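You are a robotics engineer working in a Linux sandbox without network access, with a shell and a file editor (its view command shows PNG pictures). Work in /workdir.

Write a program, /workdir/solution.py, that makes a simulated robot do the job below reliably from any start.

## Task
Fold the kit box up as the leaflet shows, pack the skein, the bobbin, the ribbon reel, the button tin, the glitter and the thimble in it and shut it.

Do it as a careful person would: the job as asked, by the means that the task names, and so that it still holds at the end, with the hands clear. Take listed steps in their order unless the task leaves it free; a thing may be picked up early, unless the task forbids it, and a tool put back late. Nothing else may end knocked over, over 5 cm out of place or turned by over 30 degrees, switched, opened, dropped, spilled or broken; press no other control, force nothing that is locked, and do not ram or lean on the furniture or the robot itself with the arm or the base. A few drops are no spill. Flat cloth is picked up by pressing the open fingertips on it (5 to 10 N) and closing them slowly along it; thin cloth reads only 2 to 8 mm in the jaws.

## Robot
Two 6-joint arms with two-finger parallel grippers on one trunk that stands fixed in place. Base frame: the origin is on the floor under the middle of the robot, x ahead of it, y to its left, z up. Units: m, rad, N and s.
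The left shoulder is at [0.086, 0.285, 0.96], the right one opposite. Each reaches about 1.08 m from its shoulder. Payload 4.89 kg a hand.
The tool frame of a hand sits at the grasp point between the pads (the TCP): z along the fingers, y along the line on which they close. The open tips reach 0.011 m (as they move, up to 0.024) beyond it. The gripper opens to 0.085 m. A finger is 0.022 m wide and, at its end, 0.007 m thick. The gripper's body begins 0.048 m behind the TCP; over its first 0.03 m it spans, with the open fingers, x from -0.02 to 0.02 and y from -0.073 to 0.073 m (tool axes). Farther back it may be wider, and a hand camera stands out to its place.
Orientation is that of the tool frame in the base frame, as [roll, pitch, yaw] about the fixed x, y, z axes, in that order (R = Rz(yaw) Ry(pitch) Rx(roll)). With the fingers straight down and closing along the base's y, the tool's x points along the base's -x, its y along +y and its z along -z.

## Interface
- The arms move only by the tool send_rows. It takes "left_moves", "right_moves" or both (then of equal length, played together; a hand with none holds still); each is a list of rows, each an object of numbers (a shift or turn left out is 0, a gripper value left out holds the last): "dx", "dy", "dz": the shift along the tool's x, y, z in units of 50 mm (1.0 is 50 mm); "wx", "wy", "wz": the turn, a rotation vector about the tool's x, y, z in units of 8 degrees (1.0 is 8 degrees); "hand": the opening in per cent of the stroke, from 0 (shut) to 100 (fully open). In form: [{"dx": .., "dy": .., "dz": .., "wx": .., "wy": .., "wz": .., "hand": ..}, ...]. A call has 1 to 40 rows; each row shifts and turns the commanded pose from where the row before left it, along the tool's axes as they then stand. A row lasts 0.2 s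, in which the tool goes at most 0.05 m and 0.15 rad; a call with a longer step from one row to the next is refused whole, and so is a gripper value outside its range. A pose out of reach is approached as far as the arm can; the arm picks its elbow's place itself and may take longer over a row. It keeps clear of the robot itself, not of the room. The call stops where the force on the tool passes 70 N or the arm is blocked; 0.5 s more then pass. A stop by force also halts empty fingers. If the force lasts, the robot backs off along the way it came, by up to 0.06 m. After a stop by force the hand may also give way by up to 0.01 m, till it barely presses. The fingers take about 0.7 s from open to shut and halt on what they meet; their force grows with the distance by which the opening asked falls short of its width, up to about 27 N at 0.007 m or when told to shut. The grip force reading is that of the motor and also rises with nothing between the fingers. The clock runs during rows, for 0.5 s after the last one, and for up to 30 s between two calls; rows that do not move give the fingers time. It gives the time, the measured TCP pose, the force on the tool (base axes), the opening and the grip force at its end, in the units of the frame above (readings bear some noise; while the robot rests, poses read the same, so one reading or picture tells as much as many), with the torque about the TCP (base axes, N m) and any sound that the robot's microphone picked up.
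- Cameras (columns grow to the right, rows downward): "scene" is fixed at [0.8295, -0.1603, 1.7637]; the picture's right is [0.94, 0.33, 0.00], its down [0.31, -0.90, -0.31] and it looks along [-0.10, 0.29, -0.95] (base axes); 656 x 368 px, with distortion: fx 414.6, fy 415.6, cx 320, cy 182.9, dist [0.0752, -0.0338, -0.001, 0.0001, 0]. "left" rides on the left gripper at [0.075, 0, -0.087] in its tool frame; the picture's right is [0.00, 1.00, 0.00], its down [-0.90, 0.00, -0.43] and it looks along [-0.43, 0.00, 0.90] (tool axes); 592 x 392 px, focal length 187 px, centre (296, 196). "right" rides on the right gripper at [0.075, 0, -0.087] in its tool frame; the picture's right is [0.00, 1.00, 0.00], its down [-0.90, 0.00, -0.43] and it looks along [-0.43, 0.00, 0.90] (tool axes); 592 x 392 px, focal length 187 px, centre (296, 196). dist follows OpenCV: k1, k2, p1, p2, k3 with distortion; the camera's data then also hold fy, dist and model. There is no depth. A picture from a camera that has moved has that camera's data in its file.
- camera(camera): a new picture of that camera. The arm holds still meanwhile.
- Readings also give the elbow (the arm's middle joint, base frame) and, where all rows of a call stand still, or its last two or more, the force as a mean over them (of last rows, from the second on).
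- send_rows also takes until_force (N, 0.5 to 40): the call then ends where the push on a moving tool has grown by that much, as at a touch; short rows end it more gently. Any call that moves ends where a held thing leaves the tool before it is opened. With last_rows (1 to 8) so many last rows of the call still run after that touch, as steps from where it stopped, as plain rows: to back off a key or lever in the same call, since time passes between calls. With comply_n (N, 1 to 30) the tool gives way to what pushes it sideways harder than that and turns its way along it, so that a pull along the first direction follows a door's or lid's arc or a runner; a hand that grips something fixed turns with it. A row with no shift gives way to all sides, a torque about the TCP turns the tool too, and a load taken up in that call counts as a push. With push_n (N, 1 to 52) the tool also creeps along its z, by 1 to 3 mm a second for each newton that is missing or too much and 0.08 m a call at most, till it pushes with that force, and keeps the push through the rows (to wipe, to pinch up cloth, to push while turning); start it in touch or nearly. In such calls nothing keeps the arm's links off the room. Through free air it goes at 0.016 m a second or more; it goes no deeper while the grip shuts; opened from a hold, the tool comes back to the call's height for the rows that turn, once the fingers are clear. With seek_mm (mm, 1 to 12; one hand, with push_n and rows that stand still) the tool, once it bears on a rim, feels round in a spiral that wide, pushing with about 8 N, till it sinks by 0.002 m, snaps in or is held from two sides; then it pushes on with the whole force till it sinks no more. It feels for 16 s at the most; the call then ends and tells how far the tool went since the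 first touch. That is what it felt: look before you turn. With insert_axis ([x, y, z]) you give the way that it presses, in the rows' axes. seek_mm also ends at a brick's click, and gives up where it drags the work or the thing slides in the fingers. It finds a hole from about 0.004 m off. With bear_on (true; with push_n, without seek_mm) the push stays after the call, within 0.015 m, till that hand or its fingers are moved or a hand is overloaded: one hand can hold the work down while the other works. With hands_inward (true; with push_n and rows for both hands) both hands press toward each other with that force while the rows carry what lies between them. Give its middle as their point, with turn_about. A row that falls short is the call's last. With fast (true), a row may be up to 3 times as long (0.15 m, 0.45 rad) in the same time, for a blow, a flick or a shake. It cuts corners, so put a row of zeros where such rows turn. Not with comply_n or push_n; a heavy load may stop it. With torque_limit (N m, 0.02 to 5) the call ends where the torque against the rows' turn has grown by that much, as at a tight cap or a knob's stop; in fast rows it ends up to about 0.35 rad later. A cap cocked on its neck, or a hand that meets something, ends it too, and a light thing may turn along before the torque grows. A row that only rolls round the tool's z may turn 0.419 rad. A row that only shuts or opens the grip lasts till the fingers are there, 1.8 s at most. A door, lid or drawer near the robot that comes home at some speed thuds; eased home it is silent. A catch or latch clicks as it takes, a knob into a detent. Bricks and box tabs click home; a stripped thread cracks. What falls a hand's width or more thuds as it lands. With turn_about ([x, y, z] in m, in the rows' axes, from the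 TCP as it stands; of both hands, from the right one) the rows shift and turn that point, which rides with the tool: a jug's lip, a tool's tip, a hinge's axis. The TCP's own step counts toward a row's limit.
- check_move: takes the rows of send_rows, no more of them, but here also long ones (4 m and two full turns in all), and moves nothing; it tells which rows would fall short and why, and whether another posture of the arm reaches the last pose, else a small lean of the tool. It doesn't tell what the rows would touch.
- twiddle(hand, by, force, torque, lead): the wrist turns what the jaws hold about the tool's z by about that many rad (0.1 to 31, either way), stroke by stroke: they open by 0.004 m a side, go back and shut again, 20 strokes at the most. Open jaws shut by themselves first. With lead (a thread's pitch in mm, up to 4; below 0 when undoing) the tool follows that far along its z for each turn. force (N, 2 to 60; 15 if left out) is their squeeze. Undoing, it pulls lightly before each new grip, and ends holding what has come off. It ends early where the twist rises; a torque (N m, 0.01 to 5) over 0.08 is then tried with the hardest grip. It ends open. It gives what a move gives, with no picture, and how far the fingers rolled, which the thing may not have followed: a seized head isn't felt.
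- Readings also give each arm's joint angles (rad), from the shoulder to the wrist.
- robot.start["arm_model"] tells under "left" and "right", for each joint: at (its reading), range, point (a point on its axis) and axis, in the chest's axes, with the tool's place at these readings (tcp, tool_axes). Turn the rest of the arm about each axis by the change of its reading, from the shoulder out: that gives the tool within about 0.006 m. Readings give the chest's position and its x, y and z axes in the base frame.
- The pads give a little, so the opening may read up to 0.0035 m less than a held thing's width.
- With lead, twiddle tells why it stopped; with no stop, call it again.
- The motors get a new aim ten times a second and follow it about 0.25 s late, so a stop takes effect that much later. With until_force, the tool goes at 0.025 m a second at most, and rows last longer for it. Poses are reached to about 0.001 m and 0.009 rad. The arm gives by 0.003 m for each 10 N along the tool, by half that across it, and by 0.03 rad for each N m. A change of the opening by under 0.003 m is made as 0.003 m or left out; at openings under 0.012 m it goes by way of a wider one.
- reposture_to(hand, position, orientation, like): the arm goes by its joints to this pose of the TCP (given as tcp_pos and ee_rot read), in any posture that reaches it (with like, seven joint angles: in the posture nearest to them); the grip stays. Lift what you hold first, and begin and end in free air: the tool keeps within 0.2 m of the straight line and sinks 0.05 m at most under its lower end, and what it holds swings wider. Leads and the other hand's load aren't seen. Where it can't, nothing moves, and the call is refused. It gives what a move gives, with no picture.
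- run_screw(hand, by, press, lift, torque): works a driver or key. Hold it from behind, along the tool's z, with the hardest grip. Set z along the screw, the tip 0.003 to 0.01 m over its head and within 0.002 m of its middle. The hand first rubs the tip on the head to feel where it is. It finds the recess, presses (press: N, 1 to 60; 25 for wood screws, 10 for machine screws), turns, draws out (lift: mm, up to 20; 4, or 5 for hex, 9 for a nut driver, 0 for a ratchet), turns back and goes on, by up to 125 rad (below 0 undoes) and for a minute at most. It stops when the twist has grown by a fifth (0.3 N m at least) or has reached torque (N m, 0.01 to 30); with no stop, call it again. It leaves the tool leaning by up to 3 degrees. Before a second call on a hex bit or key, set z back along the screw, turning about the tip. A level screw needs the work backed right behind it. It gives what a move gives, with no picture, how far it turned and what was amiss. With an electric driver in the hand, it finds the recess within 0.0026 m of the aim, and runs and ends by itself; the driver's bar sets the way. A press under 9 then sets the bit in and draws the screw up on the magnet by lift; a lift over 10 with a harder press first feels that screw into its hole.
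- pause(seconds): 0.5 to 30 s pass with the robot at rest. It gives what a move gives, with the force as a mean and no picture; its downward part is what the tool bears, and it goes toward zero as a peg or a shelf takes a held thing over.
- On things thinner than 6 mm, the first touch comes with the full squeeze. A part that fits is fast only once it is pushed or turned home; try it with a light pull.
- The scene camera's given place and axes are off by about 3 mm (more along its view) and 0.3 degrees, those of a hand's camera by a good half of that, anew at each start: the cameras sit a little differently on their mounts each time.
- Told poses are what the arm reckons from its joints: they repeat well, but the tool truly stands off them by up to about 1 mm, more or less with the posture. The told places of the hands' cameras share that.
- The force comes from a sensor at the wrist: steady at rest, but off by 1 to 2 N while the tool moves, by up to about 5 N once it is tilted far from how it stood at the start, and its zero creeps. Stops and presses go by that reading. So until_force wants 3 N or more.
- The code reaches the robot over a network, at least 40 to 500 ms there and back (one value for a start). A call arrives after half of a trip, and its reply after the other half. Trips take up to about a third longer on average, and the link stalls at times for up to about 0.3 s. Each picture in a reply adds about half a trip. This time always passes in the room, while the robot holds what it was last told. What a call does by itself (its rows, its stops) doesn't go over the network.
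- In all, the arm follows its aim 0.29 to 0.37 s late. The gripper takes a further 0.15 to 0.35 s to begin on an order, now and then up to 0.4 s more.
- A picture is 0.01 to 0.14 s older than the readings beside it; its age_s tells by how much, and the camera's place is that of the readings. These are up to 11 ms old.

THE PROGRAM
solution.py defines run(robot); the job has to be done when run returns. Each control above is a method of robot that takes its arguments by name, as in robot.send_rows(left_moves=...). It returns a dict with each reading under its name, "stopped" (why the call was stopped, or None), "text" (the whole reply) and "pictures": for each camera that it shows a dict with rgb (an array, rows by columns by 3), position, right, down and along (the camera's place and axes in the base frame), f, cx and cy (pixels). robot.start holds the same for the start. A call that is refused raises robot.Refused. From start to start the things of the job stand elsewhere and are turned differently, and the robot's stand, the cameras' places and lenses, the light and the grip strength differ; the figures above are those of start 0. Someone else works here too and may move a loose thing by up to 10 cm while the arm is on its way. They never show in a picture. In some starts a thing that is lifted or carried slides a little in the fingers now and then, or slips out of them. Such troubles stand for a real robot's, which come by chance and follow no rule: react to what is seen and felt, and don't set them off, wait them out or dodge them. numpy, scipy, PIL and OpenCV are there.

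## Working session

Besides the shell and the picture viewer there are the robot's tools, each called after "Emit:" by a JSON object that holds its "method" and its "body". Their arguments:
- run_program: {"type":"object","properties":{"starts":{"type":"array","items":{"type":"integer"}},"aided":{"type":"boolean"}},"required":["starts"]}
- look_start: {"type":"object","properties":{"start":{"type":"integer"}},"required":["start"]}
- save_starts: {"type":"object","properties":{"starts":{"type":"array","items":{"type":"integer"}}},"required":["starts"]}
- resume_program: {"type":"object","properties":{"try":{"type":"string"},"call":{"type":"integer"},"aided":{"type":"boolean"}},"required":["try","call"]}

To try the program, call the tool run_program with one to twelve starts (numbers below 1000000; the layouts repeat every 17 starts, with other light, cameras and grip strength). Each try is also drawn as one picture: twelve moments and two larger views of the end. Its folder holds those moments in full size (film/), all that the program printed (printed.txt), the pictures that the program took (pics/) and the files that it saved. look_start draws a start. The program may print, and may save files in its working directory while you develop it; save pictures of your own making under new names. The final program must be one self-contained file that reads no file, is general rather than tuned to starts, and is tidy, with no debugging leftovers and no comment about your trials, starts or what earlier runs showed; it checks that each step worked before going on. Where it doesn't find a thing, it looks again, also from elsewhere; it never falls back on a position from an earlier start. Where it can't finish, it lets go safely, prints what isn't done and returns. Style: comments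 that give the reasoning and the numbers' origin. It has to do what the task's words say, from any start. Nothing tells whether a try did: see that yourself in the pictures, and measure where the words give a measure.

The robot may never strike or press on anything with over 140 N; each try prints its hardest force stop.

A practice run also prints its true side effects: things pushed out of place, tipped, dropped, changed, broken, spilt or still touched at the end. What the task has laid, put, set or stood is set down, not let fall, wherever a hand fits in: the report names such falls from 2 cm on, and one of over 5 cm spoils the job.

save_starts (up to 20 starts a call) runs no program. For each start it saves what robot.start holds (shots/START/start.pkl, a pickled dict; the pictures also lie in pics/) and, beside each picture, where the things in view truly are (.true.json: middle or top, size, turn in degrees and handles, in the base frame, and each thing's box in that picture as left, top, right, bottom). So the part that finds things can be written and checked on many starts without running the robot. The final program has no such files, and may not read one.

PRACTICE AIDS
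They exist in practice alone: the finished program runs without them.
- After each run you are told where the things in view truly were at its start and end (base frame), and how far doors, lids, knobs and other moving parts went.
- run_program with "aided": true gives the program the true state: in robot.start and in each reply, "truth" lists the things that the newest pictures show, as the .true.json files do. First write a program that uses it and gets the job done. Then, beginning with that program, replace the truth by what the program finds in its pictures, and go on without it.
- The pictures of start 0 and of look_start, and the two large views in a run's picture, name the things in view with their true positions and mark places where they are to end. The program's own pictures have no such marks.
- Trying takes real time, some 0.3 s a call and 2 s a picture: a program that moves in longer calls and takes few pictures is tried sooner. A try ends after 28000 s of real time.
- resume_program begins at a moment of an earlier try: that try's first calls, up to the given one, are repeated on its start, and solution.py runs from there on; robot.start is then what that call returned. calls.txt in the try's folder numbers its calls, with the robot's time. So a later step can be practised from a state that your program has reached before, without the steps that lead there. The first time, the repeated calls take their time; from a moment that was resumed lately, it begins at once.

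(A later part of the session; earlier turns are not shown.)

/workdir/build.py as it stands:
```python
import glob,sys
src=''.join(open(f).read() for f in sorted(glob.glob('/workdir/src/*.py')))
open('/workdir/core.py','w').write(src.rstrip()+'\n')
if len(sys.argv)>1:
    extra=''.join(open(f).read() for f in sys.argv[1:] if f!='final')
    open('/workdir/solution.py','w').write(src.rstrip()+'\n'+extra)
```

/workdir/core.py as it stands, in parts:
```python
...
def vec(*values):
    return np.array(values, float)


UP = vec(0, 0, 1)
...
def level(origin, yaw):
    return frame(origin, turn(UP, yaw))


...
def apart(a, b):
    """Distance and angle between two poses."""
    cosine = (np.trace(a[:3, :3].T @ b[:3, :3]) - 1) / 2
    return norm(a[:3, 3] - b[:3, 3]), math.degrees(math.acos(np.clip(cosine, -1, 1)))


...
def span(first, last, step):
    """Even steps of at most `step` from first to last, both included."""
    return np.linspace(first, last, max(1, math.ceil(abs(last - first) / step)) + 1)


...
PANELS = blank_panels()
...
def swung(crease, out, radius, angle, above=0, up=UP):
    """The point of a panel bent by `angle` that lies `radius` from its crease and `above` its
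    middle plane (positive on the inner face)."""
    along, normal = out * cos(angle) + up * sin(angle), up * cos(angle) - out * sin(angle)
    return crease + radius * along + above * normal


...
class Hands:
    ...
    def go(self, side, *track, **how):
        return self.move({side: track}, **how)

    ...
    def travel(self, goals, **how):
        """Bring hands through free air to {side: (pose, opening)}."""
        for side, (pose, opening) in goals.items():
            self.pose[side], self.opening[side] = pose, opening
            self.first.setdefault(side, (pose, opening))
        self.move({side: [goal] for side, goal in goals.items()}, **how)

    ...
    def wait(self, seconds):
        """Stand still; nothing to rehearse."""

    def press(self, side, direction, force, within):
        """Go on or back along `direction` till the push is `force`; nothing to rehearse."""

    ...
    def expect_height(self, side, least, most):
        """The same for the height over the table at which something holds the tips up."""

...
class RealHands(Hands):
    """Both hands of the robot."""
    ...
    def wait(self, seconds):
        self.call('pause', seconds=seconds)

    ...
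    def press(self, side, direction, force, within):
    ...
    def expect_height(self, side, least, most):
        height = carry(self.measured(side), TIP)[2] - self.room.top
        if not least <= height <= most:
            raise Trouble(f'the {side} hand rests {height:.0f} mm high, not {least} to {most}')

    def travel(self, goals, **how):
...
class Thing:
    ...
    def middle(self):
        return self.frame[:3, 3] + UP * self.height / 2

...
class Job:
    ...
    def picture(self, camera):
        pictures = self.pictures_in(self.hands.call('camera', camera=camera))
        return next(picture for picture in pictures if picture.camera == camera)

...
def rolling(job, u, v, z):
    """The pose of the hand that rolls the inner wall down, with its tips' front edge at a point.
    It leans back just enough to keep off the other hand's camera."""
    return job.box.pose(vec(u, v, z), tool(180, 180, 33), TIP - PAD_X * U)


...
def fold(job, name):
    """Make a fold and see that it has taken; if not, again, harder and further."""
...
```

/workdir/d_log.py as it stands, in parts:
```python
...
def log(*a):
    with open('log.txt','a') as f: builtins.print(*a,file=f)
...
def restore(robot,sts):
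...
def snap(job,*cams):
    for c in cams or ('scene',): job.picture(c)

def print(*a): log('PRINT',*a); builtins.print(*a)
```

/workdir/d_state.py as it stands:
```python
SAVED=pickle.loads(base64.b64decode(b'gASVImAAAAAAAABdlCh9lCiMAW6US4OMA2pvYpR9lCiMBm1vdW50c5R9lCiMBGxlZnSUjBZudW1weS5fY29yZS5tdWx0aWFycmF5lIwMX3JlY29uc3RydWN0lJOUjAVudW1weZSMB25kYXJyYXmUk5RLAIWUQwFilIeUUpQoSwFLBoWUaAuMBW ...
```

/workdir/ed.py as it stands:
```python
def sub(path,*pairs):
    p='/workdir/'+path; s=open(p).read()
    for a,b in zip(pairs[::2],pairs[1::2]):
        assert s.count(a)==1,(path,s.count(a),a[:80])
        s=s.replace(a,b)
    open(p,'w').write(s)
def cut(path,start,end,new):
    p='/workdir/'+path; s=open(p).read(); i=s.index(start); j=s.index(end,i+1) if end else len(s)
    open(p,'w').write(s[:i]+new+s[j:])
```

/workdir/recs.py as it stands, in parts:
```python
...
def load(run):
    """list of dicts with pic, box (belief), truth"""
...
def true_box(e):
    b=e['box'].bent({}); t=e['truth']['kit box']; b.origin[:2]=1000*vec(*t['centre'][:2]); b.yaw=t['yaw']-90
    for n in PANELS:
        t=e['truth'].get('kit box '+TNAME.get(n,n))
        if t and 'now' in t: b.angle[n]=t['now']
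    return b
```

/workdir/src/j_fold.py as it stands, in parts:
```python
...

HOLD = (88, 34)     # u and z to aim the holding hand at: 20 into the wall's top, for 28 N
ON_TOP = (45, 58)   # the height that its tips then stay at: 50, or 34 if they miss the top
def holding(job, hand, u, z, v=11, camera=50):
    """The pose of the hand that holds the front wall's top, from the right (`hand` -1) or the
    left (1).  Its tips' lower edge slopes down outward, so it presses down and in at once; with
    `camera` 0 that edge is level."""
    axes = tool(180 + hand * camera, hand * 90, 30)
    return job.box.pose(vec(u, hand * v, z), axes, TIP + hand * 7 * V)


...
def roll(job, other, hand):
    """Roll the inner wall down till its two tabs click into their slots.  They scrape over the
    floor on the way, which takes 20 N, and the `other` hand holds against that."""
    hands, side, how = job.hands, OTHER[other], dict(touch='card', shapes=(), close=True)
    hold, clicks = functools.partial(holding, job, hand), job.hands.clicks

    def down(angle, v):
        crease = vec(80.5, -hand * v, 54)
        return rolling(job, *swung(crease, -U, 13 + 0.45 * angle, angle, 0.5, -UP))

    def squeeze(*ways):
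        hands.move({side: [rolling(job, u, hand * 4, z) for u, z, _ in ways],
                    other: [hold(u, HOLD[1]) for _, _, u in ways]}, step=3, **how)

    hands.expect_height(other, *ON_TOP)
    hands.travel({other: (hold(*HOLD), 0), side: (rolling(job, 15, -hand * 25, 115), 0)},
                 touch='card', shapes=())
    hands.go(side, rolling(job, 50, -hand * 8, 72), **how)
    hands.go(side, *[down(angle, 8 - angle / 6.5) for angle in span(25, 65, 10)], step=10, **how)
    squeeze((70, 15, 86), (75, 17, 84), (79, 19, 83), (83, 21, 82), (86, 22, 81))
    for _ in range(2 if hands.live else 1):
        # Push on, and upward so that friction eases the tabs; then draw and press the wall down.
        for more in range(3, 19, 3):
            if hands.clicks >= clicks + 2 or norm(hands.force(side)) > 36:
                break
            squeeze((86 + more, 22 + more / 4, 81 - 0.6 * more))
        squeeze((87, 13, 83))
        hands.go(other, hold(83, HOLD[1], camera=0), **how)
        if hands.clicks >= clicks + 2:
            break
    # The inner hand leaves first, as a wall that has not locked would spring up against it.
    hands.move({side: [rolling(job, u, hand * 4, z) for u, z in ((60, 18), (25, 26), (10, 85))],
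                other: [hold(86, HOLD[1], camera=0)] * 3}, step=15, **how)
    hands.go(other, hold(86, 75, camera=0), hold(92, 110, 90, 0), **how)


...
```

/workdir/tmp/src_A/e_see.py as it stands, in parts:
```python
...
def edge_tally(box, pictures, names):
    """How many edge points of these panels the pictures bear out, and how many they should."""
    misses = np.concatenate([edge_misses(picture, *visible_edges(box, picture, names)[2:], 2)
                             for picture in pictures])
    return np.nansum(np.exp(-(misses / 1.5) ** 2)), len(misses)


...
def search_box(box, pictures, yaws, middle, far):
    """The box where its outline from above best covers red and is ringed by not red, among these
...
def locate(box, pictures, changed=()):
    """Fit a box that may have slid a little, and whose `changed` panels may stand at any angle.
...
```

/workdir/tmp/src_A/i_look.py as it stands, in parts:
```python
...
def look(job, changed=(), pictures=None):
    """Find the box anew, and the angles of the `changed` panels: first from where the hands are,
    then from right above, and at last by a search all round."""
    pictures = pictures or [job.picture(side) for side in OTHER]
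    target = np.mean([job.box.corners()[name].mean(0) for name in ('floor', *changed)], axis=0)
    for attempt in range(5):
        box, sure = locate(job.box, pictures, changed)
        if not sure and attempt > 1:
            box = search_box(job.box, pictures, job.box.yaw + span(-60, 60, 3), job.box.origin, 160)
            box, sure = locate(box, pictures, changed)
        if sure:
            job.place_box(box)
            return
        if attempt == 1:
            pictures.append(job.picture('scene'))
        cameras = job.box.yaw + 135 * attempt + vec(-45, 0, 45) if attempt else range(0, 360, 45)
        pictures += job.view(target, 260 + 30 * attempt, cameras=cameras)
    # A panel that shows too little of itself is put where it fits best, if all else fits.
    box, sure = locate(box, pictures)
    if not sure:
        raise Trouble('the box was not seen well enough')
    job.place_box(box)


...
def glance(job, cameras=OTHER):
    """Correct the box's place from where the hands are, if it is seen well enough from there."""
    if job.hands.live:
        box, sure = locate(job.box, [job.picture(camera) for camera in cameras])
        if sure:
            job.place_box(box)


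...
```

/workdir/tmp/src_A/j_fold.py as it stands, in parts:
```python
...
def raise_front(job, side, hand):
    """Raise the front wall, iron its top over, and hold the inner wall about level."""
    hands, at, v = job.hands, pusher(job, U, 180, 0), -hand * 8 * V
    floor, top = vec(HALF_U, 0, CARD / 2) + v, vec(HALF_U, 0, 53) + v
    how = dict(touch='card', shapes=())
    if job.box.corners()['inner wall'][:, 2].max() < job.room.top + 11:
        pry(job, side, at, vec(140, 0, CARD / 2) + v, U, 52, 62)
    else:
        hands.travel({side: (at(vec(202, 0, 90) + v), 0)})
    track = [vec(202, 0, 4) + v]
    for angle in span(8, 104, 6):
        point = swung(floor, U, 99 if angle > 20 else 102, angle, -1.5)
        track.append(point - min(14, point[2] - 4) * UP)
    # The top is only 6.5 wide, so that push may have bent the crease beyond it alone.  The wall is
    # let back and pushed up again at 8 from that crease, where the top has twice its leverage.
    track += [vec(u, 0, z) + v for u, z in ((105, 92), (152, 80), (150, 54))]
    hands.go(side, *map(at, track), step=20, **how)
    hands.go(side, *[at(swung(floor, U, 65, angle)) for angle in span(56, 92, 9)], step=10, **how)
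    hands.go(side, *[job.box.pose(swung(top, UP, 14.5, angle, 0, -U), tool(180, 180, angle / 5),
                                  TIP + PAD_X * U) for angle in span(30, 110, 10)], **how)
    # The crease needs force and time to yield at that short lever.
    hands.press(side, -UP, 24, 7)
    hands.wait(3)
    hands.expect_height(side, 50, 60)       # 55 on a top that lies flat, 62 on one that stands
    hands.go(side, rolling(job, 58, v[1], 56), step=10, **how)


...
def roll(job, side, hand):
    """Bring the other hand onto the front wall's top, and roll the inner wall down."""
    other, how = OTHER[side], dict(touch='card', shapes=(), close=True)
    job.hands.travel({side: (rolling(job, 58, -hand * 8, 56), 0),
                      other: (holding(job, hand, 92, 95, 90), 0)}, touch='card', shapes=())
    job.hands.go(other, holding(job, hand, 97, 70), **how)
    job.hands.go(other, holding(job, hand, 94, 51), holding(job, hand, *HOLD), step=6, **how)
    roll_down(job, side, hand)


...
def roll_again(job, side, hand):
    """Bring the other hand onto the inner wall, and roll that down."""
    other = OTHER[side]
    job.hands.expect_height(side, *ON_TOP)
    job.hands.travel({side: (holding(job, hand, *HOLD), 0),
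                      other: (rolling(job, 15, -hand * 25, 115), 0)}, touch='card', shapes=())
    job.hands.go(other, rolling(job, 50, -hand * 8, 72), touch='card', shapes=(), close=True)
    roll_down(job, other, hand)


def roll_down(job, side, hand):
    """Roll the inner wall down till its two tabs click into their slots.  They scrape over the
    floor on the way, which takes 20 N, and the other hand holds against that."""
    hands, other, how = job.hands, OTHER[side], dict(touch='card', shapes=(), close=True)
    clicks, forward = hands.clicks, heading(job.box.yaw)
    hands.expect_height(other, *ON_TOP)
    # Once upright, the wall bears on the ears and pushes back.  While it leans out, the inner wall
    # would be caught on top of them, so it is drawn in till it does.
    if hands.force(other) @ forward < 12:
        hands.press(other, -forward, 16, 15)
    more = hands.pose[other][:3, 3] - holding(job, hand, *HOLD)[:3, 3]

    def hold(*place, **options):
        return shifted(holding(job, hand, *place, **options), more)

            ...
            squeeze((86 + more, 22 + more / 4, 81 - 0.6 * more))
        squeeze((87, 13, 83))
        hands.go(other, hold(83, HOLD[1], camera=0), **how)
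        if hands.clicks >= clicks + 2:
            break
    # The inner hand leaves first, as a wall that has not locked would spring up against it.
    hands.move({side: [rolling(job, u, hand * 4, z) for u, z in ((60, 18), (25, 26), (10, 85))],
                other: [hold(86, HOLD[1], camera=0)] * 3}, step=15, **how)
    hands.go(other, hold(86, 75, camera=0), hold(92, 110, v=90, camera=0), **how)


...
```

```bash
cd /workdir && export OMP_NUM_THREADS=1 OPENBLAS_NUM_THREADS=1 && cp tmp/src_A/* src/ && cat > e.py <<'EOF'
from ed import *
sub('src/j_fold.py','''    job.hands.go(other, holding(job, hand, 97, 70), **how)
    job.hands.go(other, holding(job, hand, 94, 51), holding(job, hand, *HOLD), step=6, **how)
''','''    # The wall has sprung back to about 73, which puts its top at u = 103.  It is drawn in with a
    # light touch first: clamped as it leans, it would get its inner wall caught on the ears.
    job.hands.go(other, holding(job, hand, 103, 70), **how)
    job.hands.go(other, *[holding(job, hand, u, z) for u, z in ((101, 54), (99, 43), (87, 43), HOLD)],
                 step=5, **how)
''')
cut('src/j_fold.py','    clicks, forward = hands.clicks','    def down(angle, v):','''    hold, clicks = functools.partial(holding, job, hand), job.hands.clicks

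''')
sub('src/j_fold.py','''    hands.go(side, *[down(angle, 8 - angle / 6.5)''','''    hands.expect_height(other, *ON_TOP)
    hands.go(side, *[down(angle, 8 - angle / 6.5)''',"hold(92, 110, v=90, camera=0)","hold(92, 110, 90, 0)")
sub('src/i_look.py','''        box, sure = locate(job.box, pictures, changed)
        if not sure and attempt > 1:
            box = search_box(job.box, pictures, job.box.yaw + span(-60, 60, 3), job.box.origin, 160)
            box, sure = locate(box, pictures, changed)
        if sure:
''','''        box, sure = relocate(job.box, pictures, changed)
        if sure:
''','''first from where the hands are,
    then from right above, and at last by a search all round."""''','''first from where the hands are,
    then from right above with the camera on one side after the other."""''',
"box, sure = locate(job.box, [job.picture(camera) for camera in cameras])","box, sure = relocate(job.box, [job.picture(camera) for camera in cameras])")
open('src/e_see.py','a').close()
s=open('src/e_see.py').read().rstrip('\n')+'''


def relocate(box, pictures, changed=()):
    """The same for a box that may have been pushed far.  A right fit nearly always bears out two
    thirds of the edges; one that does not may be off along the box's own long edges."""
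    def tally(fit):
        return vec(*edge_tally(fit[0], pictures, PANELS))

    fit = locate(box, pictures, changed)
    if fit[1] and tally(fit) @ (1, -0.68) > 0:
        return fit
    found = search_box(box, pictures, box.yaw + span(-60, 60, 3), box.origin, 160)
    return max(fit, locate(found, pictures, changed), key=lambda fit: tally(fit) @ (1, -0.3))


'''
open('src/e_see.py','w').write(s)
EOF
python e.py; cat > d_x.py <<'EOF'
_roll=roll_down
def roll_down(job,side,hand):
    if job.hands.live: snap(job,side)
    _roll(job,side,hand)
@guarded
def run(robot):
    job=restore(robot,SAVED)
    fold(job,'front wall')
EOF
python build.py d_log.py d_state.py d_x.py; awk 'length>100' src/*.py
cat > t_reloc.py <<'EOF'
from recs import *
import time
for run,sets in (('064',[(174,175),(174,175,177),(185,186)]),('065',[(163,164),(163,164,166),(191,192),(191,192,194)])):
    E={e['n']:e for e in load(run)}
    for ns in sets:
        es=[E[n] for n in ns]; t0=time.time(); ch=['front wall'] if ns[0]!=185 else []
        b,sure=relocate(es[0]['box'],[e['pic'] for e in es],ch); t=true_box(es[-1])
        print(run,ns,sure,(b.origin-t.origin).round(1),round(b.yaw-t.yaw,1),[(round(b.angle[n]),round(t.angle[n])) for n in ('front wall','wall top','inner wall')],'%.1fs'%(time.time()-t0))
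EOF
python t_reloc.py
```

```text
    job.hands.go(other, *[holding(job, hand, u, z) for u, z in ((101, 54), (99, 43), (87, 43), HOLD)],
064 (174, 175) False [-29.7   1.5   0. ] 0.1 [(4, 90), (48, 82), (66, 98)] 2.1s
064 (174, 175, 177) False [-29.6   1.4   0. ] 0.1 [(49, 90), (49, 82), (67, 98)] 2.4s
064 (185, 186) False [-22.    0.4   0. ] 0.2 [(60, 90), (47, 82), (72, 98)] 0.5s
065 (163, 164) True [0.8 1.2 0. ] -0.3 [(53, 51), (49, 53), (23, 21)] 2.3s
065 (163, 164, 166) True [0.8 1.2 0. ] -0.3 [(53, 51), (49, 53), (23, 21)] 3.7s
065 (191, 192) False [-11.4   1.9   0. ] 0.2 [(83, 52), (84, 55), (84, 33)] 1.1s
065 (191, 192, 194) False [-11.6   1.4   0. ] 0.1 [(83, 52), (84, 55), (84, 33)] 2.0s
```

Emit:
{"method": "resume_program", "body": {"try": "060_start17", "call": 131, "aided": true}}

```text
start 17: the program ran to its end; ended at 401 s after 60 calls; force stops 0; side effects: none; picture: runs/066_start17/film.png
truly, at the start (base frame, m): kit box middle [0.626, 0.231, 0.741], turned 103.0 degrees; skein middle [1.079, 0.239, 0.756], turned -86.0 degrees; kit box inside top [0.625, 0.231, 0.743], turned 103.0 degrees; bobbin middle [0.88, 0.362, 0.753], turned 143.0 degrees; ribbon reel middle [1.035, 0.065, 0.749], turned 67.0 degrees; button tin middle [0.951, 0.15, 0.75], turned -91.0 degrees; glitter middle [0.825, 0.07, 0.752], turned -24.0 degrees; thimble middle [1.004, 0.141, 0.751], turned 42.0 degrees; kit box right back ear middle [0.491, 0.32, 0.741], turned to 0.0 degrees (shut 90.0, open 0.0); kit box right side middle [0.6, 0.345, 0.741], turned to 0.0 degrees (shut 90.0, open 0.0); kit box back wall middle [0.517, 0.206, 0.741], turned to -0.0 degrees (shut 90.0, open 0.0); leaflet middle [0.735, 0.502, 0.873], turned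 2.0 degrees; kit box right lid wing middle [0.385, 0.285, 0.741], turned to 0.0 degrees (shut 90.0, open 0.0); kit box right front ear middle [0.71, 0.371, 0.741], turned to -0.0 degrees (shut 90.0, open 0.0); kit box lid middle [0.413, 0.182, 0.741], turned to 0.0 degrees (shut 90.0, open 0.0); kit box left back ear middle [0.544, 0.092, 0.741], turned to 0.0 degrees (shut 90.0, open 0.0)
truly, at the end (base frame, m): kit box middle [0.535, 0.099, 0.741], turned 88.0 degrees; skein middle [1.079, 0.239, 0.756], turned -86.0 degrees; kit box inside top [0.533, 0.099, 0.743], turned 88.0 degrees; bobbin middle [0.88, 0.362, 0.753], turned 143.0 degrees; ribbon reel middle [1.035, 0.065, 0.749], turned 67.0 degrees; button tin middle [0.951, 0.15, 0.75], turned -91.0 degrees; glitter middle [0.825, 0.07, 0.752], turned -24.0 degrees; thimble middle [1.004, 0.141, 0.751], turned 42.0 degrees; kit box wall top middle [0.618, 0.096, 0.792], turned to 92.8 degrees (shut 90.0, open 0.0); kit box left front ear middle [0.616, 0.034, 0.767], turned to 89.6 degrees (shut 90.0, open 0.0); kit box left side middle [0.532, 0.008, 0.767], turned to 90.3 degrees (shut 90.0, open 0.0); kit box inner wall middle [0.614, 0.096, 0.767], turned to 86.3 degrees (shut 90.0, open 0.0); kit box left back ear middle [0.451, 0.039, 0.767], turned to 92.7 degrees (shut 90.0, open 0.0); kit box right side middle [0.538, 0.19, 0.767], turned to 90.0 degrees (shut 90.0, open 0.0); kit box right back ear middle [0.455, 0.164, 0.767], turned to 92.3 degrees (shut 90.0, open 0.0); kit box front wall middle [0.622, 0.096, 0.767], turned to 89.5 degrees (shut 90.0, open 0.0)
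truly, parts that move: kit box right back ear turns from 90 (shut) to 0 (open) degrees: 0 at the start, 0 to 92.9 on the way, 92.3 at the end; kit box right side turns from 90 (shut) to 0 (open) degrees: 0 at the start, 0 to 90.1 on the way, 90 at the end; kit box back wall turns from 90 (shut) to 0 (open) degrees: -0 at the start, -1.9 to 0.3 on the way, 0 at the end; kit box right lid wing turns from 90 (shut) to 0 (open) degrees: 0 at the start, 0 to 0 on the way, 0 at the end; kit box right front ear turns from 90 (shut) to 0 (open) degrees: -0 at the start, -0 to 96.7 on the way, 89.6 at the end; kit box lid turns from 90 (shut) to 0 (open) degrees: 0 at the start, 0 to 0.6 on the way, -0 at the end; kit box left back ear turns from 90 (shut) to 0 (open) degrees: 0 at the start, 0 to 93.2 on the way, 92.7 at the end; kit box left front ear turns from 90 (shut) to 0 (open) degrees: 91.6 at the start, 88.6 to 96.7 on the way, 89.6 at the end
The front wall gave trouble: the right hand rests 37 mm high, not 45 to 58
The front wall is 35 degrees short
```

```bash
cd /workdir && cat > tl.sh <<'EOF'
#!/bin/bash
# tl.sh RUN N : the last N lines of a log, tidied
grep -v "TRUE\|  off " $(ls -d /workdir/runs/$1*)/log.txt | sed 's/[rl][fb]e=[-0-9]*//g; s/ [rl]s=[0-9]*//g; s/tilt0//; s/\. / /g; s/\.\]/]/g; s/  */ /g; s/ w0.0//g' | cut -c1-150 | tail -n $2
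EOF
chmod +x tl.sh; ./tl.sh 066 17
```

```text
176 t374 l[-35.1 -35.6 6.2] F[-4 4 31] R[151.1 -6.7 110.8] F[-0 -0 -0] 
177 t378 l[-35.1 -35.7 6.2] F[-5 4 32] R[100.6 -7.3 40.4] F[10 2 -1] 
178 t380 l[-35.4 -35.8 6.2] F[-4 3 30] R[98.3 -7.1 53.2] F[ 5 -2 34] 
179 t382 L[-35.9 -35.8 77.1] F[ 0 -1 -0] r[98.4 -7 53.1] F[ 5 -2 34] 
180 t384 L[ 4.8 24 109.1] F[ 0 -0 -0] r[98.5 -7 53 ] F[ 5 -3 34] 
181 t385 L[40.3 7.4 66 ] F[-1 0 0] r[98.4 -7 53 ] F[ 5 -1 34] 
182 pic left true@[-1.3 -0.8] 0.1 fw=82 wt=68 iw=24
183 t387 L[52.3 -2.1 10.3] F[-3 2 2] r[96.4 -6.4 51.2] F[ 1 -1 31] 
184 t390 L[67.7 -5.3 14.4] F[-23 1 1] R[97.2 -8.6 51.7] F[23 -0 28] 
185 t392 L[71.8 -5.9 15.2] F[-21 0 2] R[96 -8.8 51.8] F[25 -1 27] ['heard: click, click']
186 t393 L[72.1 -5.9 9 ] F[-16 -1 8] R[96.1 -8.7 51.7] F[16 -3 30] 
187 t395 l[72.1 -5.8 8.5] F[-14 -2 7] R[90.7 -3.5 55 ] F[13 4 32] 
188 t398 L[ 0.4 -4.7 78 ] F[-0 0 0] R[90.5 -3.6 54.5] F[ 5 1 34] 
189 t400 R[ 92.3 -84.5 112.6] F[ 0 0 -0] 
190 pic left true@[-1.3 -2.8] -1.9 fw=90 wt=93 iw=86
191 pic right true@[-1.3 -2.8] -1.9 fw=90 wt=93 iw=86
 locate 2 True ['249/325', '0/0'] est@[536 101 739.9] -1.8 fw=90 wt=90 iw=90 | true@[-0.9 -2.1] -0.2 fw=90 wt=93 iw=86
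```

```bash
cd /workdir && ./tl.sh 066 52 | head -30
```

```text
154 t336 R[ 95.2 -87.2 97.1] F[-0 -0 0] 
155 t339 R[107.1 -9 72.4] F[ 0 0 -0] 
156 t342 R[92.1 -9.5 37 ] F[ 2 -1 2] 
157 pic left true@[-46.4 0.1] 0.1 fw=36 wt=62 iw=26
PRINT The front wall gave trouble: the right hand rests 37 mm high, not 45 to 58
158 t344 L[ 3.3 7.4 124.3] F[1 1 0] 
159 t347 R[ 92 -49.2 125.2] F[ 0 0 -0] 
160 pic left true@[-47.4 0.1] 0.1 fw=42 wt=52 iw=24
161 pic right true@[-47.4 0.1] 0.1 fw=42 wt=52 iw=24
 locate 2 False ['114/386', '0/18'] est@[579.1 102.8 739.9] 0.3 fw=3 wt=3 iw=3 | true@[-44.1 -1.5] -0.3 fw=42 wt=52 iw=24
 locate 2 False ['23/330', '0/0'] est@[614.4 81.2 739.9] -6.4 fw=81 wt=81 iw=81 | true@[-81.1 10.8] 6.4 fw=42 wt=52 iw=24
 begin 0.0 look_from ['right', ''] least 85 
162 t351 R[ 89 -36.3 150.8] F[ 0 0 -1] w85.0 
163 t353 
164 t354 R[ 90.9 -34.2 149.7] F[ 0 0 -1] w85.0 
165 pic right true@[-47.4 0.1] 0.1 fw=42 wt=52 iw=24
 locate 3 False ['133/364', '0/47'] est@[580.2 102.1 739.9] -0.1 fw=79 wt=36 iw=36 | true@[-45.2 -1.2] 0.1 fw=42 wt=52 iw=24
 locate 3 False ['10/231', '0/0'] est@[506.2 89.2 739.9] 25.9 fw=85 wt=84 iw=84 | true@[31.1 -2 ] -25.9 fw=42 wt=52 iw=24
166 pic scene true@[-47.4 0.1] 0.1 fw=42 wt=52 iw=24
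 begin 0.0 look_from ['right', ''] least 85 
167 t358 R[ 88.9 -32.6 180.3] F[0 0 0] w85.0 
168 pic right true@[-47.4 0.1] 0.1 fw=42 wt=52 iw=24
 locate 5 False ['206/625', '0/47'] est@[579.3 101.7 739.9] -0.1 fw=80 wt=36 iw=36 | true@[-44.3 -0.8] 0.1 fw=42 wt=52 iw=24
 locate 5 True ['755/867', '35/49'] est@[535.6 101.9 739.9] -0.2 fw=45 wt=45 iw=27 | true@[-0.6 -0.9] 0.2 fw=42 wt=52 iw=24
PRINT The front wall is 35 degrees short
 begin 2.2 catch_front ['right', -1] least 45 (array([-35., -35., 7]), [0.37, -0.0, -0.93])
169 t366 R[151.8 -7.2 110.9] F[-0 -0 1] 
170 t367 L[-35.2 -35.6 76.3] F[1 0 0] 
171 pic left true@[-0.6 -0.9] 0.2 fw=42 wt=52 iw=24
172 pic right true@[-0.6 -0.9] 0.2 fw=42 wt=52 iw=24
```

```bash
cd /workdir && export OMP_NUM_THREADS=1 OPENBLAS_NUM_THREADS=1 && cat > e.py <<'EOF'
from ed import *
cut('src/j_fold.py','    # The wall has sprung back to about 73','    roll_down(job, side, hand)','''    job.hands.go(other, holding(job, hand, 97, 70), **how)
    job.hands.go(other, holding(job, hand, 93, 51), holding(job, hand, 86, 40), step=6, **how)
''')
sub('src/j_fold.py','''    hands.go(side, *[down(angle, 8 - angle / 6.5)''','''    # The wall still leans out by some 15.  The inner wall pulls it upright as it tips over the
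    # ears, but only if the top is not clamped too hard.
    hands.press(other, -UP, 21, 6)
    hands.go(side, *[down(angle, 8 - angle / 6.5)''')
EOF
python e.py; python build.py d_log.py d_state.py d_x.py; awk 'length>100' src/*.py
```

```text
(no output)
```

Emit:
{"method": "resume_program", "body": {"try": "060_start17", "call": 131, "aided": true}}

```text
start 17: the program ran to its end; ended at 388 s after 55 calls; force stops 1, the hardest at 73 N; side effects: none; picture: runs/067_start17/film.png
truly, at the start (base frame, m): kit box middle [0.626, 0.231, 0.741], turned 103.0 degrees; skein middle [1.079, 0.239, 0.756], turned -86.0 degrees; kit box inside top [0.625, 0.231, 0.743], turned 103.0 degrees; bobbin middle [0.88, 0.362, 0.753], turned 143.0 degrees; ribbon reel middle [1.035, 0.065, 0.749], turned 67.0 degrees; button tin middle [0.951, 0.15, 0.75], turned -91.0 degrees; glitter middle [0.825, 0.07, 0.752], turned -24.0 degrees; thimble middle [1.004, 0.141, 0.751], turned 42.0 degrees; kit box right back ear middle [0.491, 0.32, 0.741], turned to 0.0 degrees (shut 90.0, open 0.0); kit box right side middle [0.6, 0.345, 0.741], turned to 0.0 degrees (shut 90.0, open 0.0); kit box back wall middle [0.517, 0.206, 0.741], turned to -0.0 degrees (shut 90.0, open 0.0); leaflet middle [0.735, 0.502, 0.873], turned 2.0 degrees; kit box right lid wing middle [0.385, 0.285, 0.741], turned to 0.0 degrees (shut 90.0, open 0.0); kit box right front ear middle [0.71, 0.371, 0.741], turned to -0.0 degrees (shut 90.0, open 0.0); kit box lid middle [0.413, 0.182, 0.741], turned to 0.0 degrees (shut 90.0, open 0.0); kit box left back ear middle [0.544, 0.092, 0.741], turned to 0.0 degrees (shut 90.0, open 0.0)
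truly, at the end (base frame, m): kit box middle [0.575, 0.098, 0.741], turned 89.0 degrees; skein middle [1.079, 0.239, 0.756], turned -86.0 degrees; kit box inside top [0.573, 0.098, 0.743], turned 89.0 degrees; bobbin middle [0.88, 0.362, 0.753], turned 143.0 degrees; ribbon reel middle [1.035, 0.065, 0.749], turned 67.0 degrees; button tin middle [0.951, 0.15, 0.75], turned -91.0 degrees; glitter middle [0.825, 0.07, 0.752], turned -24.0 degrees; thimble middle [1.004, 0.141, 0.751], turned 42.0 degrees; kit box wall top middle [0.659, 0.097, 0.792], turned to 91.9 degrees (shut 90.0, open 0.0); kit box left front ear middle [0.657, 0.034, 0.767], turned to 89.6 degrees (shut 90.0, open 0.0); kit box inner wall middle [0.655, 0.097, 0.767], turned to 87.3 degrees (shut 90.0, open 0.0); kit box left side middle [0.573, 0.007, 0.767], turned to 90.0 degrees (shut 90.0, open 0.0); kit box right side middle [0.577, 0.19, 0.767], turned to 89.9 degrees (shut 90.0, open 0.0); kit box left back ear middle [0.492, 0.037, 0.767], turned to 92.8 degrees (shut 90.0, open 0.0); kit box right back ear middle [0.494, 0.163, 0.767], turned to 92.5 degrees (shut 90.0, open 0.0); kit box front wall middle [0.662, 0.097, 0.767], turned to 89.5 degrees (shut 90.0, open 0.0)
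truly, parts that move: kit box right back ear turns from 90 (shut) to 0 (open) degrees: 0 at the start, 0 to 92.9 on the way, 92.5 at the end; kit box right side turns from 90 (shut) to 0 (open) degrees: 0 at the start, 0 to 90.3 on the way, 89.9 at the end; kit box back wall turns from 90 (shut) to 0 (open) degrees: -0 at the start, -0.1 to 0.6 on the way, 0.2 at the end; kit box right lid wing turns from 90 (shut) to 0 (open) degrees: 0 at the start, 0 to 0 on the way, 0 at the end; kit box right front ear turns from 90 (shut) to 0 (open) degrees: -0 at the start, -0 to 108.8 on the way, 89.6 at the end; kit box lid turns from 90 (shut) to 0 (open) degrees: 0 at the start, 0 to 0.6 on the way, 0.6 at the end; kit box left back ear turns from 90 (shut) to 0 (open) degrees: 0 at the start, 0 to 93.2 on the way, 92.8 at the end; kit box left front ear turns from 90 (shut) to 0 (open) degrees: 91.6 at the start, 88.1 to 108.8 on the way, 89.6 at the end
The front wall gave trouble: stopped in row 6 (left hand): the force on the tool passed its limit at 73 N (the readings are from after the stop)
The front wall is 28 degrees short
```

```bash
cd /workdir && ./tl.sh 067 17
```

```text
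171 t363 l[-35.2 -0.5 6.3] F[-6 4 32] R[99.8 -7.4 40.6] F[14 0 -4] 
172 t366 l[-35.4 -0.4 6.4] F[-6 3 31] R[96 -6.5 53.5] F[ 5 -0 32] 
173 t367 L[-35.4 0.2 77 ] F[-0 -0 -0] r[96.7 -6.6 53.5] F[ 5 -1 32] 
174 t370 L[ 6.1 24.6 108 ] F[-0 0 -0] r[96.6 -6.6 53.4] F[ 5 -0 33] 
175 t371 L[41 7.9 65.5] F[-0 -0 1] r[97.2 -6.6 53.3] F[ 5 1 34] 
176 pic left true@[-1.9 -2.1] -0.2 fw=83 wt=67 iw=44
177 t372 R[95.4 -6.3 53.6] F[ 4 1 24] 
178 t373 R[95.6 -6.3 53.6] F[ 3 -0 23] 
179 t376 L[53.9 -2.1 9.7] F[-1 -1 2] r[94.5 -6.2 51.6] F[ 1 0 19] 
180 t379 L[70.1 -4.8 13.6] F[-21 1 1] R[94.4 -7.4 51.7] F[19 1 27] ['heard: click, click']
181 t380 L[70.4 -5.3 10.1] F[-25 1 12] R[94.4 -7.4 51.7] F[14 1 27] 
182 t382 l[70.2 -5.3 8.8] F[-23 0 10] R[88.1 -3.4 54.6] F[11 3 30] 
183 t385 L[ 0.7 -4.1 77.7] F[ 0 -1 0] R[88 -3.4 54.5] F[ 3 2 33] 
184 t387 R[ 91.5 -84 112.5] F[ 1 1 -0] 
185 pic left true@[-1.9 -3.1] -1.2 fw=90 wt=92 iw=87
186 pic right true@[-1.9 -3.1] -1.2 fw=90 wt=92 iw=87
 locate 2 True ['251/322', '0/0'] est@[576.4 100.2 739.9] -1.1 fw=90 wt=90 iw=90 | true@[-1.4 -2.2] 0.1 fw=90 wt=92 iw=87
```

```bash
cd /workdir && ./tl.sh 067 42 | head -14; grep -n "true@" runs/060_start17/log.txt | grep "pic" | sed -n '1,200p' | grep "^[0-9]*:13[0-9] " | cut -c1-200; ./tl.sh 064 200 | sed -n 28,40p
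```

```text
152 t330 L[47.8 7.1 50.3] F[0 0 2] r[-122 -34.7 6.6] F[-6 -3 29] 
153 t331 R[-121.6 -34.8 77.6] F[-0 0 -0] 
154 t336 R[ 95.7 -87.2 97.7] F[-0 -0 0] 
155 t339 R[101.7 -8.8 72.9] F[ 0 0 -0] 
156 t341 l[47.5 7.1 51.2] F[-2 1 3] R[97.4 -9.3 55.5] F[12 1 22] 
157 pic left true@[ 0.6 -0.8] 0.1 fw=63 wt=90 iw=20
158 t343 L[48.3 4 38.9] F[ 1 -0 0] STOP stopped in row 6 (left hand): the force on the tool passed its limit at 73 ['stopped in row 6 (left hand): the
PRINT The front wall gave trouble: stopped in row 6 (left hand): the force on the tool passed its limit at 73 N (the readings are from after the stop)
159 t345 R[ 95.5 -48.1 124.7] F[ 0 0 -1] 
160 t348 L[ -2.7 2.5 124.9] F[1 1 0] 
161 pic left true@[-6.4 -0.8] 0.1 fw=49 wt=52 iw=45
162 pic right true@[-6.4 -0.8] 0.1 fw=49 wt=52 iw=45
 locate 2 True ['297/368', '3/4'] est@[576.8 101.5 739.9] -0.0 fw=52 wt=50 iw=45 | true@[-0.8 -1.5] 0.0 fw=49 wt=52 iw=45
PRINT The front wall is 28 degrees short
224:130   pic left true@[-1.3 -1.2] 0.1 tilt0 rs=89 rfe=92 rbe=93 ls=89 lfe=90 lbe=93
225:131   pic right true@[-1.3 -1.2] 0.1 tilt0 rs=89 rfe=92 rbe=93 ls=89 lfe=90 lbe=93
233:134   pic left true@[-1.1 -0.5] 0.1 tilt0 rs=89 rbe=93 lbe=93
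234:135   pic right true@[-1.1 -0.5] 0.1 tilt0 rs=89 rbe=93 lbe=93
156 t340 R[ 98 -86.5 96.7] F[-0 0 0] 
157 t341 R[103.1 -7.7 71.7] F[-0 -0 0] 
158 t343 l[48.1 7.2 50.9] F[0 1 4] R[100.8 -7.3 54.8] F[ 8 -1 34] 
159 pic right true@[1.6 0.2] 0.1 fw=73 wt=85 iw=26
160 t345 l[47.6 7.4 50.3] F[-2 1 4] R[99.8 -7.4 54.9] F[15 1 33] 
161 pic right true@[1.6 0.2] 0.1 fw=73 wt=85 iw=26
162 t347 L[51.2 -2.8 12.9] F[-10 3 18] r[93.6 -7.4 56.9] F[-10 -2 42] 
163 t350 L[69.2 -5 11.1] F[-16 0 -4] R[90.7 -7.4 56.3] F[ 8 -1 36] 
164 t351 L[73.8 -4.3 12.3] F[-13 2 -3] R[94 -6.5 56.5] F[ 5 -7 32] 
165 t352 L[77.6 -3.9 13.9] F[-12 3 -1] R[96.2 -5.3 56.7] F[ 8 -9 27] 
166 t353 L[80.3 -2.9 14.7] F[-15 6 0] R[97.1 -3.1 56.7] F[ 10 -12 21] 
167 t355 L[84.4 -2.9 16.3] F[-12 5 0] R[98.1 1.2 57.2] F[ 10 -11 17] 
168 t356 L[87.2 -3.1 16.4] F[-13 6 -1] R[98.8 4.6 58.2] F[11 -7 11] 
```

```bash
cd /workdir && export OMP_NUM_THREADS=1 OPENBLAS_NUM_THREADS=1 && cat > d_x.py <<'EOF'
import inspect
_go=RealHands.go
ON=[False]
def go(self,side,*track,**how):
    job=JOB[0]
    if len(track)==1 and not isinstance(track[0],tuple) and not ON[0]:
        for hand in (-1,1):
            if max(apart(track[0],rolling(job,58,-hand*8,56)))<0.1:
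                ON[0]=True
                def down(angle,r):
                    return rolling(job, *swung(vec(80.5, -hand * 8, 54), -U, r, angle, 0.5, -UP))
                snap(job,side)
                for a,r in ((15,-2),(25,6),(30,12),(35,18),(40,24),(45,28)):
                    _go(self,side,down(a,r),**how); snap(job,side)
                self.wait(2); snap(job,side)
                for a,r in ((55,34),(65,40)):
                    _go(self,side,down(a,r),**how); snap(job,side)
                1/0
    return _go(self,side,*track,**how)
RealHands.go=go
@guarded
def run(robot):
    job=restore(robot,SAVED)
    fold(job,'front wall')
EOF
python build.py d_log.py d_state.py d_x.py
```

```text
(no output)
```

Emit:
{"method": "resume_program", "body": {"try": "060_start17", "call": 131, "aided": true}}

```text
start 17: the program ran to its end; ended at 342 s after 39 calls; force stops 0; side effects: kit box inner is still touched; kit box back is still touched; picture: runs/068_start17/film.png
truly, at the start (base frame, m): kit box middle [0.626, 0.231, 0.741], turned 103.0 degrees; skein middle [1.079, 0.239, 0.756], turned -86.0 degrees; kit box inside top [0.625, 0.231, 0.743], turned 103.0 degrees; bobbin middle [0.88, 0.362, 0.753], turned 143.0 degrees; ribbon reel middle [1.035, 0.065, 0.749], turned 67.0 degrees; button tin middle [0.951, 0.15, 0.75], turned -91.0 degrees; glitter middle [0.825, 0.07, 0.752], turned -24.0 degrees; thimble middle [1.004, 0.141, 0.751], turned 42.0 degrees; kit box right back ear middle [0.491, 0.32, 0.741], turned to 0.0 degrees (shut 90.0, open 0.0); kit box right side middle [0.6, 0.345, 0.741], turned to 0.0 degrees (shut 90.0, open 0.0); kit box back wall middle [0.517, 0.206, 0.741], turned to -0.0 degrees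 (shut 90.0, open 0.0); leaflet middle [0.735, 0.502, 0.873], turned 2.0 degrees; kit box right lid wing middle [0.385, 0.285, 0.741], turned to 0.0 degrees (shut 90.0, open 0.0); kit box right front ear middle [0.71, 0.371, 0.741], turned to -0.0 degrees (shut 90.0, open 0.0); kit box lid middle [0.413, 0.182, 0.741], turned to 0.0 degrees (shut 90.0, open 0.0); kit box left back ear middle [0.544, 0.092, 0.741], turned to 0.0 degrees (shut 90.0, open 0.0)
truly, at the end (base frame, m): kit box middle [0.58, 0.101, 0.741], turned 90.0 degrees; skein middle [1.079, 0.239, 0.756], turned -86.0 degrees; kit box inside top [0.579, 0.101, 0.743], turned 90.0 degrees; bobbin middle [0.88, 0.362, 0.753], turned 143.0 degrees; ribbon reel middle [1.035, 0.065, 0.749], turned 67.0 degrees; button tin middle [0.951, 0.15, 0.75], turned -91.0 degrees; glitter middle [0.825, 0.07, 0.752], turned -24.0 degrees; thimble middle [1.004, 0.141, 0.751], turned 42.0 degrees; kit box inner wall middle [0.651, 0.101, 0.769], turned to 58.8 degrees (shut 90.0, open 0.0); kit box front wall middle [0.667, 0.101, 0.767], turned to 88.7 degrees (shut 90.0, open 0.0); kit box wall top middle [0.664, 0.101, 0.792], turned to 97.3 degrees (shut 90.0, open 0.0); kit box left back ear middle [0.499, 0.037, 0.767], turned to 93.1 degrees (shut 90.0, open 0.0); kit box back wall middle [0.468, 0.1, 0.741], turned to -0.1 degrees (shut 90.0, open 0.0); kit box right side middle [0.58, 0.192, 0.767], turned to 90.0 degrees (shut 90.0, open 0.0); kit box lid middle [0.361, 0.1, 0.742], turned to 0.7 degrees (shut 90.0, open 0.0); kit box left side middle [0.581, 0.009, 0.767], turned to 90.0 degrees (shut 90.0, open 0.0)
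truly, parts that move: kit box right back ear turns from 90 (shut) to 0 (open) degrees: 0 at the start, 0 to 92.9 on the way, 92.8 at the end; kit box right side turns from 90 (shut) to 0 (open) degrees: 0 at the start, 0 to 90 on the way, 90 at the end; kit box back wall turns from 90 (shut) to 0 (open) degrees: -0 at the start, -0.1 to -0 on the way, -0.1 at the end; kit box right lid wing turns from 90 (shut) to 0 (open) degrees: 0 at the start, 0 to 0 on the way, 0 at the end; kit box right front ear turns from 90 (shut) to 0 (open) degrees: -0 at the start, -0 to 90.3 on the way, 89.5 at the end; kit box lid turns from 90 (shut) to 0 (open) degrees: 0 at the start, 0 to 0.7 on the way, 0.7 at the end; kit box left back ear turns from 90 (shut) to 0 (open) degrees: 0 at the start, 0 to 93.2 on the way, 93.1 at the end; kit box left front ear turns from 90 (shut) to 0 (open) degrees: 91.6 at the start, 89.4 to 91.8 on the way, 89.5 at the end
e 2542, in fold
    play(job, prepare(job, lambda: plan(job, name)))
    ~~~~^^^^^^^^^^^^^^^^^^^^^^^^^^^^^^^^^^^^^^^^^^^^
  File "solution.py", line 2529, in play
    way.script(job, *way.arguments)
    ~~~~~~~~~~^^^^^^^^^^^^^^^^^^^^^
  File "solution.py", line 1878, in raise_front
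    hands.go(side, rolling(job, 58, v[1], 56), step=10, **how)
    ~~~~~~~~^^^^^^^^^^^^^^^^^^^^^^^^^^^^^^^^^^^^^^^^^^^^^^^^^^
  File "solution.py", line 2808, in go
    1/0
    ~^~
ZeroDivisionError: division by zero
```

```bash
cd /workdir && ./tl.sh 068 200 | grep "^1[5-9]"
```

```text
150 t324 L[83 7.2 54.8] F[-2 3 20] r[-122.1 -34.7 6.6] F[-6 -3 29] 
151 t328 l[82.7 7.2 54.6] F[-2 3 21] r[-122.1 -34.7 6.6] F[-5 -3 29] 
152 pic left true@[-2.4 -0 ] 0.1 fw=87 wt=93 iw=27
153 t329 L[72.1 7.1 49.2] F[0 1 5] r[-122 -34.7 6.6] F[-5 -3 29] 
154 pic left true@[-2.4 -0 ] 0.1 fw=87 wt=93 iw=32
155 t330 L[65 7.1 46.2] F[ 1 -0 3] r[-122 -34.7 6.6] F[-6 -3 29] 
156 pic left true@[-2.4 -0 ] 0.1 fw=87 wt=90 iw=34
157 t332 L[59.7 6.9 42.4] F[1 0 4] r[-122 -34.7 6.6] F[-6 -3 29] 
158 pic left true@[-2.4 -0 ] 0.1 fw=86 wt=88 iw=36
159 t333 L[55.5 6.9 38.6] F[1 0 3] r[-121.9 -34.6 6.6] F[-6 -3 29] 
160 pic left true@[-2.4 -0 ] 0.1 fw=86 wt=88 iw=39
161 t334 L[52.1 7 34.4] F[-0 0 6] r[-121.9 -34.6 6.6] F[-6 -3 29] 
162 pic left true@[-2.4 -0 ] 0.1 fw=87 wt=89 iw=41
163 t336 L[50.2 7.1 28.6] F[-0 0 4] r[-121.9 -34.5 6.6] F[-5 -2 29] 
164 pic left true@[-2.4 -0 ] 0.1 fw=88 wt=95 iw=42
165 t339 l[50.2 7.1 28.4] F[-0 0 4] r[-121.9 -34.6 6.6] F[-5 -3 29] 
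166 pic left true@[-2.4 -0 ] 0.1 fw=88 wt=95 iw=41
167 t340 L[50.3 7.3 21.2] F[-2 0 5] r[-121.7 -34.5 6.4] F[-5 -3 29] 
168 pic left true@[-2.4 -0 ] 0.1 fw=88 wt=97 iw=48
169 t341 L[52.7 6.8 12.6] F[-2 1 4] r[-121.7 -34.5 6.4] F[-6 -3 29] 
170 pic left true@[-2.4 -0 ] 0.1 fw=89 wt=97 iw=59
```

```bash
cd /workdir && export OMP_NUM_THREADS=1 OPENBLAS_NUM_THREADS=1 && cat > e.py <<'EOF'
from ed import *
sub('src/j_fold.py','''    hands.go(side, rolling(job, 58, v[1], 56), step=10, **how)
''','''    # The wall stays upright as long as its creases are kept bent hard, and once the inner wall
    # hangs at 45 it hooks behind the ears.
    hands.go(side, *[hanging(job, hand, angle) for angle in span(15, 45, 5)], step=10, **how)
''','"""Raise the front wall, iron its top over, and hold the inner wall about level."""','"""Raise the front wall, iron its top over, and roll the inner wall half way down."""',
'''HOLD = (88, 34) ''','''def hanging(job, hand, angle):
    """That hand's pose while the inner wall hangs at an angle; it slides down the wall as it goes,
    and over to the middle."""
    crease, radius = vec(80.5, hand * (angle - 55) / 5, 54), np.interp(angle, (15, 45, 65), (-2, 28, 42))
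    return rolling(job, *swung(crease, -U, radius, angle, 0.5, -UP))


HOLD = (88, 34) ''')
sub('src/j_fold.py','''    crease, radius = vec(80.5, hand * (angle - 55) / 5, 54), np.interp(angle, (15, 45, 65), (-2, 28, 42))
''','''    crease = vec(80.5, hand * (angle - 55) / 5, 54)
    radius = np.interp(angle, (15, 45, 65), (-2, 28, 42))
''')
cut('src/j_fold.py','    job.hands.travel({side: (rolling(job, 58, -hand * 8, 56), 0),','    roll_down(job, side, hand)','''    job.hands.travel({side: (hanging(job, hand, 45), 0),
                      other: (holding(job, hand, 92, 95, 90), 0)}, touch='card', shapes=())
    job.hands.go(other, holding(job, hand, 95, 70), **how)
    job.hands.go(other, holding(job, hand, 88, 53), holding(job, hand, *HOLD), step=6, **how)
''')
sub('src/j_fold.py','''    job.hands.go(other, rolling(job, 50, -hand * 8, 72), touch='card', shapes=(), close=True)
''','''    job.hands.go(other, rolling(job, 50, -hand * 8, 72), rolling(job, 58, -hand * 4, 45), step=10,
                 touch='card', shapes=(), close=True)
''','''    def down(angle, v):
        crease = vec(80.5, -hand * v, 54)
        return rolling(job, *swung(crease, -U, 13 + 0.45 * angle, angle, 0.5, -UP))

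''','')
cut('src/j_fold.py','    # The wall still leans out by some 15.','    squeeze((70, 15, 86)','''    hands.go(side, *[hanging(job, hand, angle) for angle in (45, 55, 65)], step=10, **how)
''')
sub('src/j_fold.py','''        for more in range(3, 19, 3):''','''        for more in range(3, 19, 3):''')
EOF
python e.py; cat > d_x.py <<'EOF'
_roll=roll_down
def roll_down(job,side,hand):
    if job.hands.live: snap(job,side)
    _roll(job,side,hand)
@guarded
def run(robot):
    job=restore(robot,SAVED)
    fold(job,'front wall')
EOF
python build.py d_log.py d_state.py d_x.py; awk 'length>100' src/*.py; sed -n '/^def raise_front/,/^def raise_back/p' src/j_fold.py | tail -n +18
```

```text
    hands.go(side, *[at(swung(floor, U, 65, angle)) for angle in span(56, 92, 9)], step=10, **how)
    hands.go(side, *[job.box.pose(swung(top, UP, 14.5, angle, 0, -U), tool(180, 180, angle / 5),
                                  TIP + PAD_X * U) for angle in span(30, 110, 10)], **how)
    # The crease needs force and time to yield at that short lever.
    hands.press(side, -UP, 24, 7)
    hands.wait(3)
    hands.expect_height(side, 50, 60)       # 55 on a top that lies flat, 62 on one that stands
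    # The wall stays upright as long as its creases are kept bent hard, and once the inner wall
    # hangs at 45 it hooks behind the ears.
    hands.go(side, *[hanging(job, hand, angle) for angle in span(15, 45, 5)], step=10, **how)


def rolling(job, u, v, z):
    """The pose of the hand that rolls the inner wall down, with its tips' front edge at a point.
    It leans back just enough to keep off the other hand's camera."""
    return job.box.pose(vec(u, v, z), tool(180, 180, 33), TIP - PAD_X * U)


def hanging(job, hand, angle):
    """That hand's pose while the inner wall hangs at an angle; it slides down the wall as it goes,
    and over to the middle."""
    crease = vec(80.5, hand * (angle - 55) / 5, 54)
    radius = np.interp(angle, (15, 45, 65), (-2, 28, 42))
    return rolling(job, *swung(crease, -U, radius, angle, 0.5, -UP))


HOLD = (88, 34)     # u and z to aim the holding hand at: 20 into the wall's top, for 28 N
ON_TOP = (45, 58)   # the height that its tips then stay at: 50, or 34 if they miss the top


def holding(job, hand, u, z, v=11, camera=50):
    """The pose of the hand that holds the front wall's top, from the right (`hand` -1) or the
    left (1).  Its tips' lower edge slopes down outward, so it presses down and in at once; with
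    `camera` 0 that edge is level."""
    axes = tool(180 + hand * camera, hand * 90, 30)
    return job.box.pose(vec(u, hand * v, z), axes, TIP + hand * 7 * V)


def roll(job, side, hand):
    """Bring the other hand onto the front wall's top, and roll the inner wall down."""
    other, how = OTHER[side], dict(touch='card', shapes=(), close=True)
    job.hands.travel({side: (hanging(job, hand, 45), 0),
                      other: (holding(job, hand, 92, 95, 90), 0)}, touch='card', shapes=())
    job.hands.go(other, holding(job, hand, 95, 70), **how)
    job.hands.go(other, holding(job, hand, 88, 53), holding(job, hand, *HOLD), step=6, **how)
    roll_down(job, side, hand)


def catch_front(job, side, hand):
    """Push a front wall that has sprung back upright again, and slip onto its top."""
    def behind(angle, gap=0, rise=0):
        u, _, z = swung(vec(HALF_U, 0, CARD / 2), U, WALL, angle)
        return holding(job, hand, u + 7 + gap, z - 14 + rise)

    now, how = job.box.angle['front wall'], dict(touch='card', shapes=())
    job.hands.travel({side: (behind(now, 16, 85), 0)})
    job.hands.go(side, behind(now, 16), *map(behind, span(now, 92, 8)), step=15, **how)
    job.hands.go(side, holding(job, hand, 92, 53), holding(job, hand, 88, 53),
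                 holding(job, hand, *HOLD), step=5, **how)


def roll_again(job, side, hand):
    """Bring the other hand onto the inner wall, and roll that down."""
    other = OTHER[side]
    job.hands.expect_height(side, *ON_TOP)
    job.hands.travel({side: (holding(job, hand, *HOLD), 0),
                      other: (rolling(job, 15, -hand * 25, 115), 0)}, touch='card', shapes=())
    job.hands.go(other, rolling(job, 50, -hand * 8, 72), rolling(job, 58, -hand * 4, 45), step=10,
                 touch='card', shapes=(), close=True)
    roll_down(job, other, hand)


def roll_down(job, side, hand):
    """Roll the inner wall down till its two tabs click into their slots.  They scrape over the
    floor on the way, which takes 20 N, and the other hand holds against that."""
    hands, other, how = job.hands, OTHER[side], dict(touch='card', shapes=(), close=True)
    hold, clicks = functools.partial(holding, job, hand), job.hands.clicks

    def squeeze(*ways):
        hands.move({side: [rolling(job, u, hand * 4, z) for u, z, _ in ways],
                    other: [hold(u, HOLD[1]) for _, _, u in ways]}, step=3, **how)

    hands.expect_height(other, *ON_TOP)
    hands.go(side, *[hanging(job, hand, angle) for angle in (45, 55, 65)], step=10, **how)
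    squeeze((70, 15, 86), (75, 17, 84), (79, 19, 83), (83, 21, 82), (86, 22, 81))
    for _ in range(2 if hands.live else 1):
        # Push on, and upward so that friction eases the tabs; then draw and press the wall down.
        for more in range(3, 19, 3):
            if hands.clicks >= clicks + 2 or norm(hands.force(side)) > 36:
                break
            squeeze((86 + more, 22 + more / 4, 81 - 0.6 * more))
        squeeze((87, 13, 83))
        hands.go(other, hold(83, HOLD[1], camera=0), **how)
        if hands.clicks >= clicks + 2:
            break
    # The inner hand leaves first, as a wall that has not locked would spring up against it.
    hands.move({side: [rolling(job, u, hand * 4, z) for u, z in ((60, 18), (25, 26), (10, 85))],
                other: [hold(86, HOLD[1], camera=0)] * 3}, step=15, **how)
    hands.go(other, hold(86, 75, camera=0), hold(92, 110, 90, 0), **how)


def raise_back(job, side, hand, camera, slant):
```

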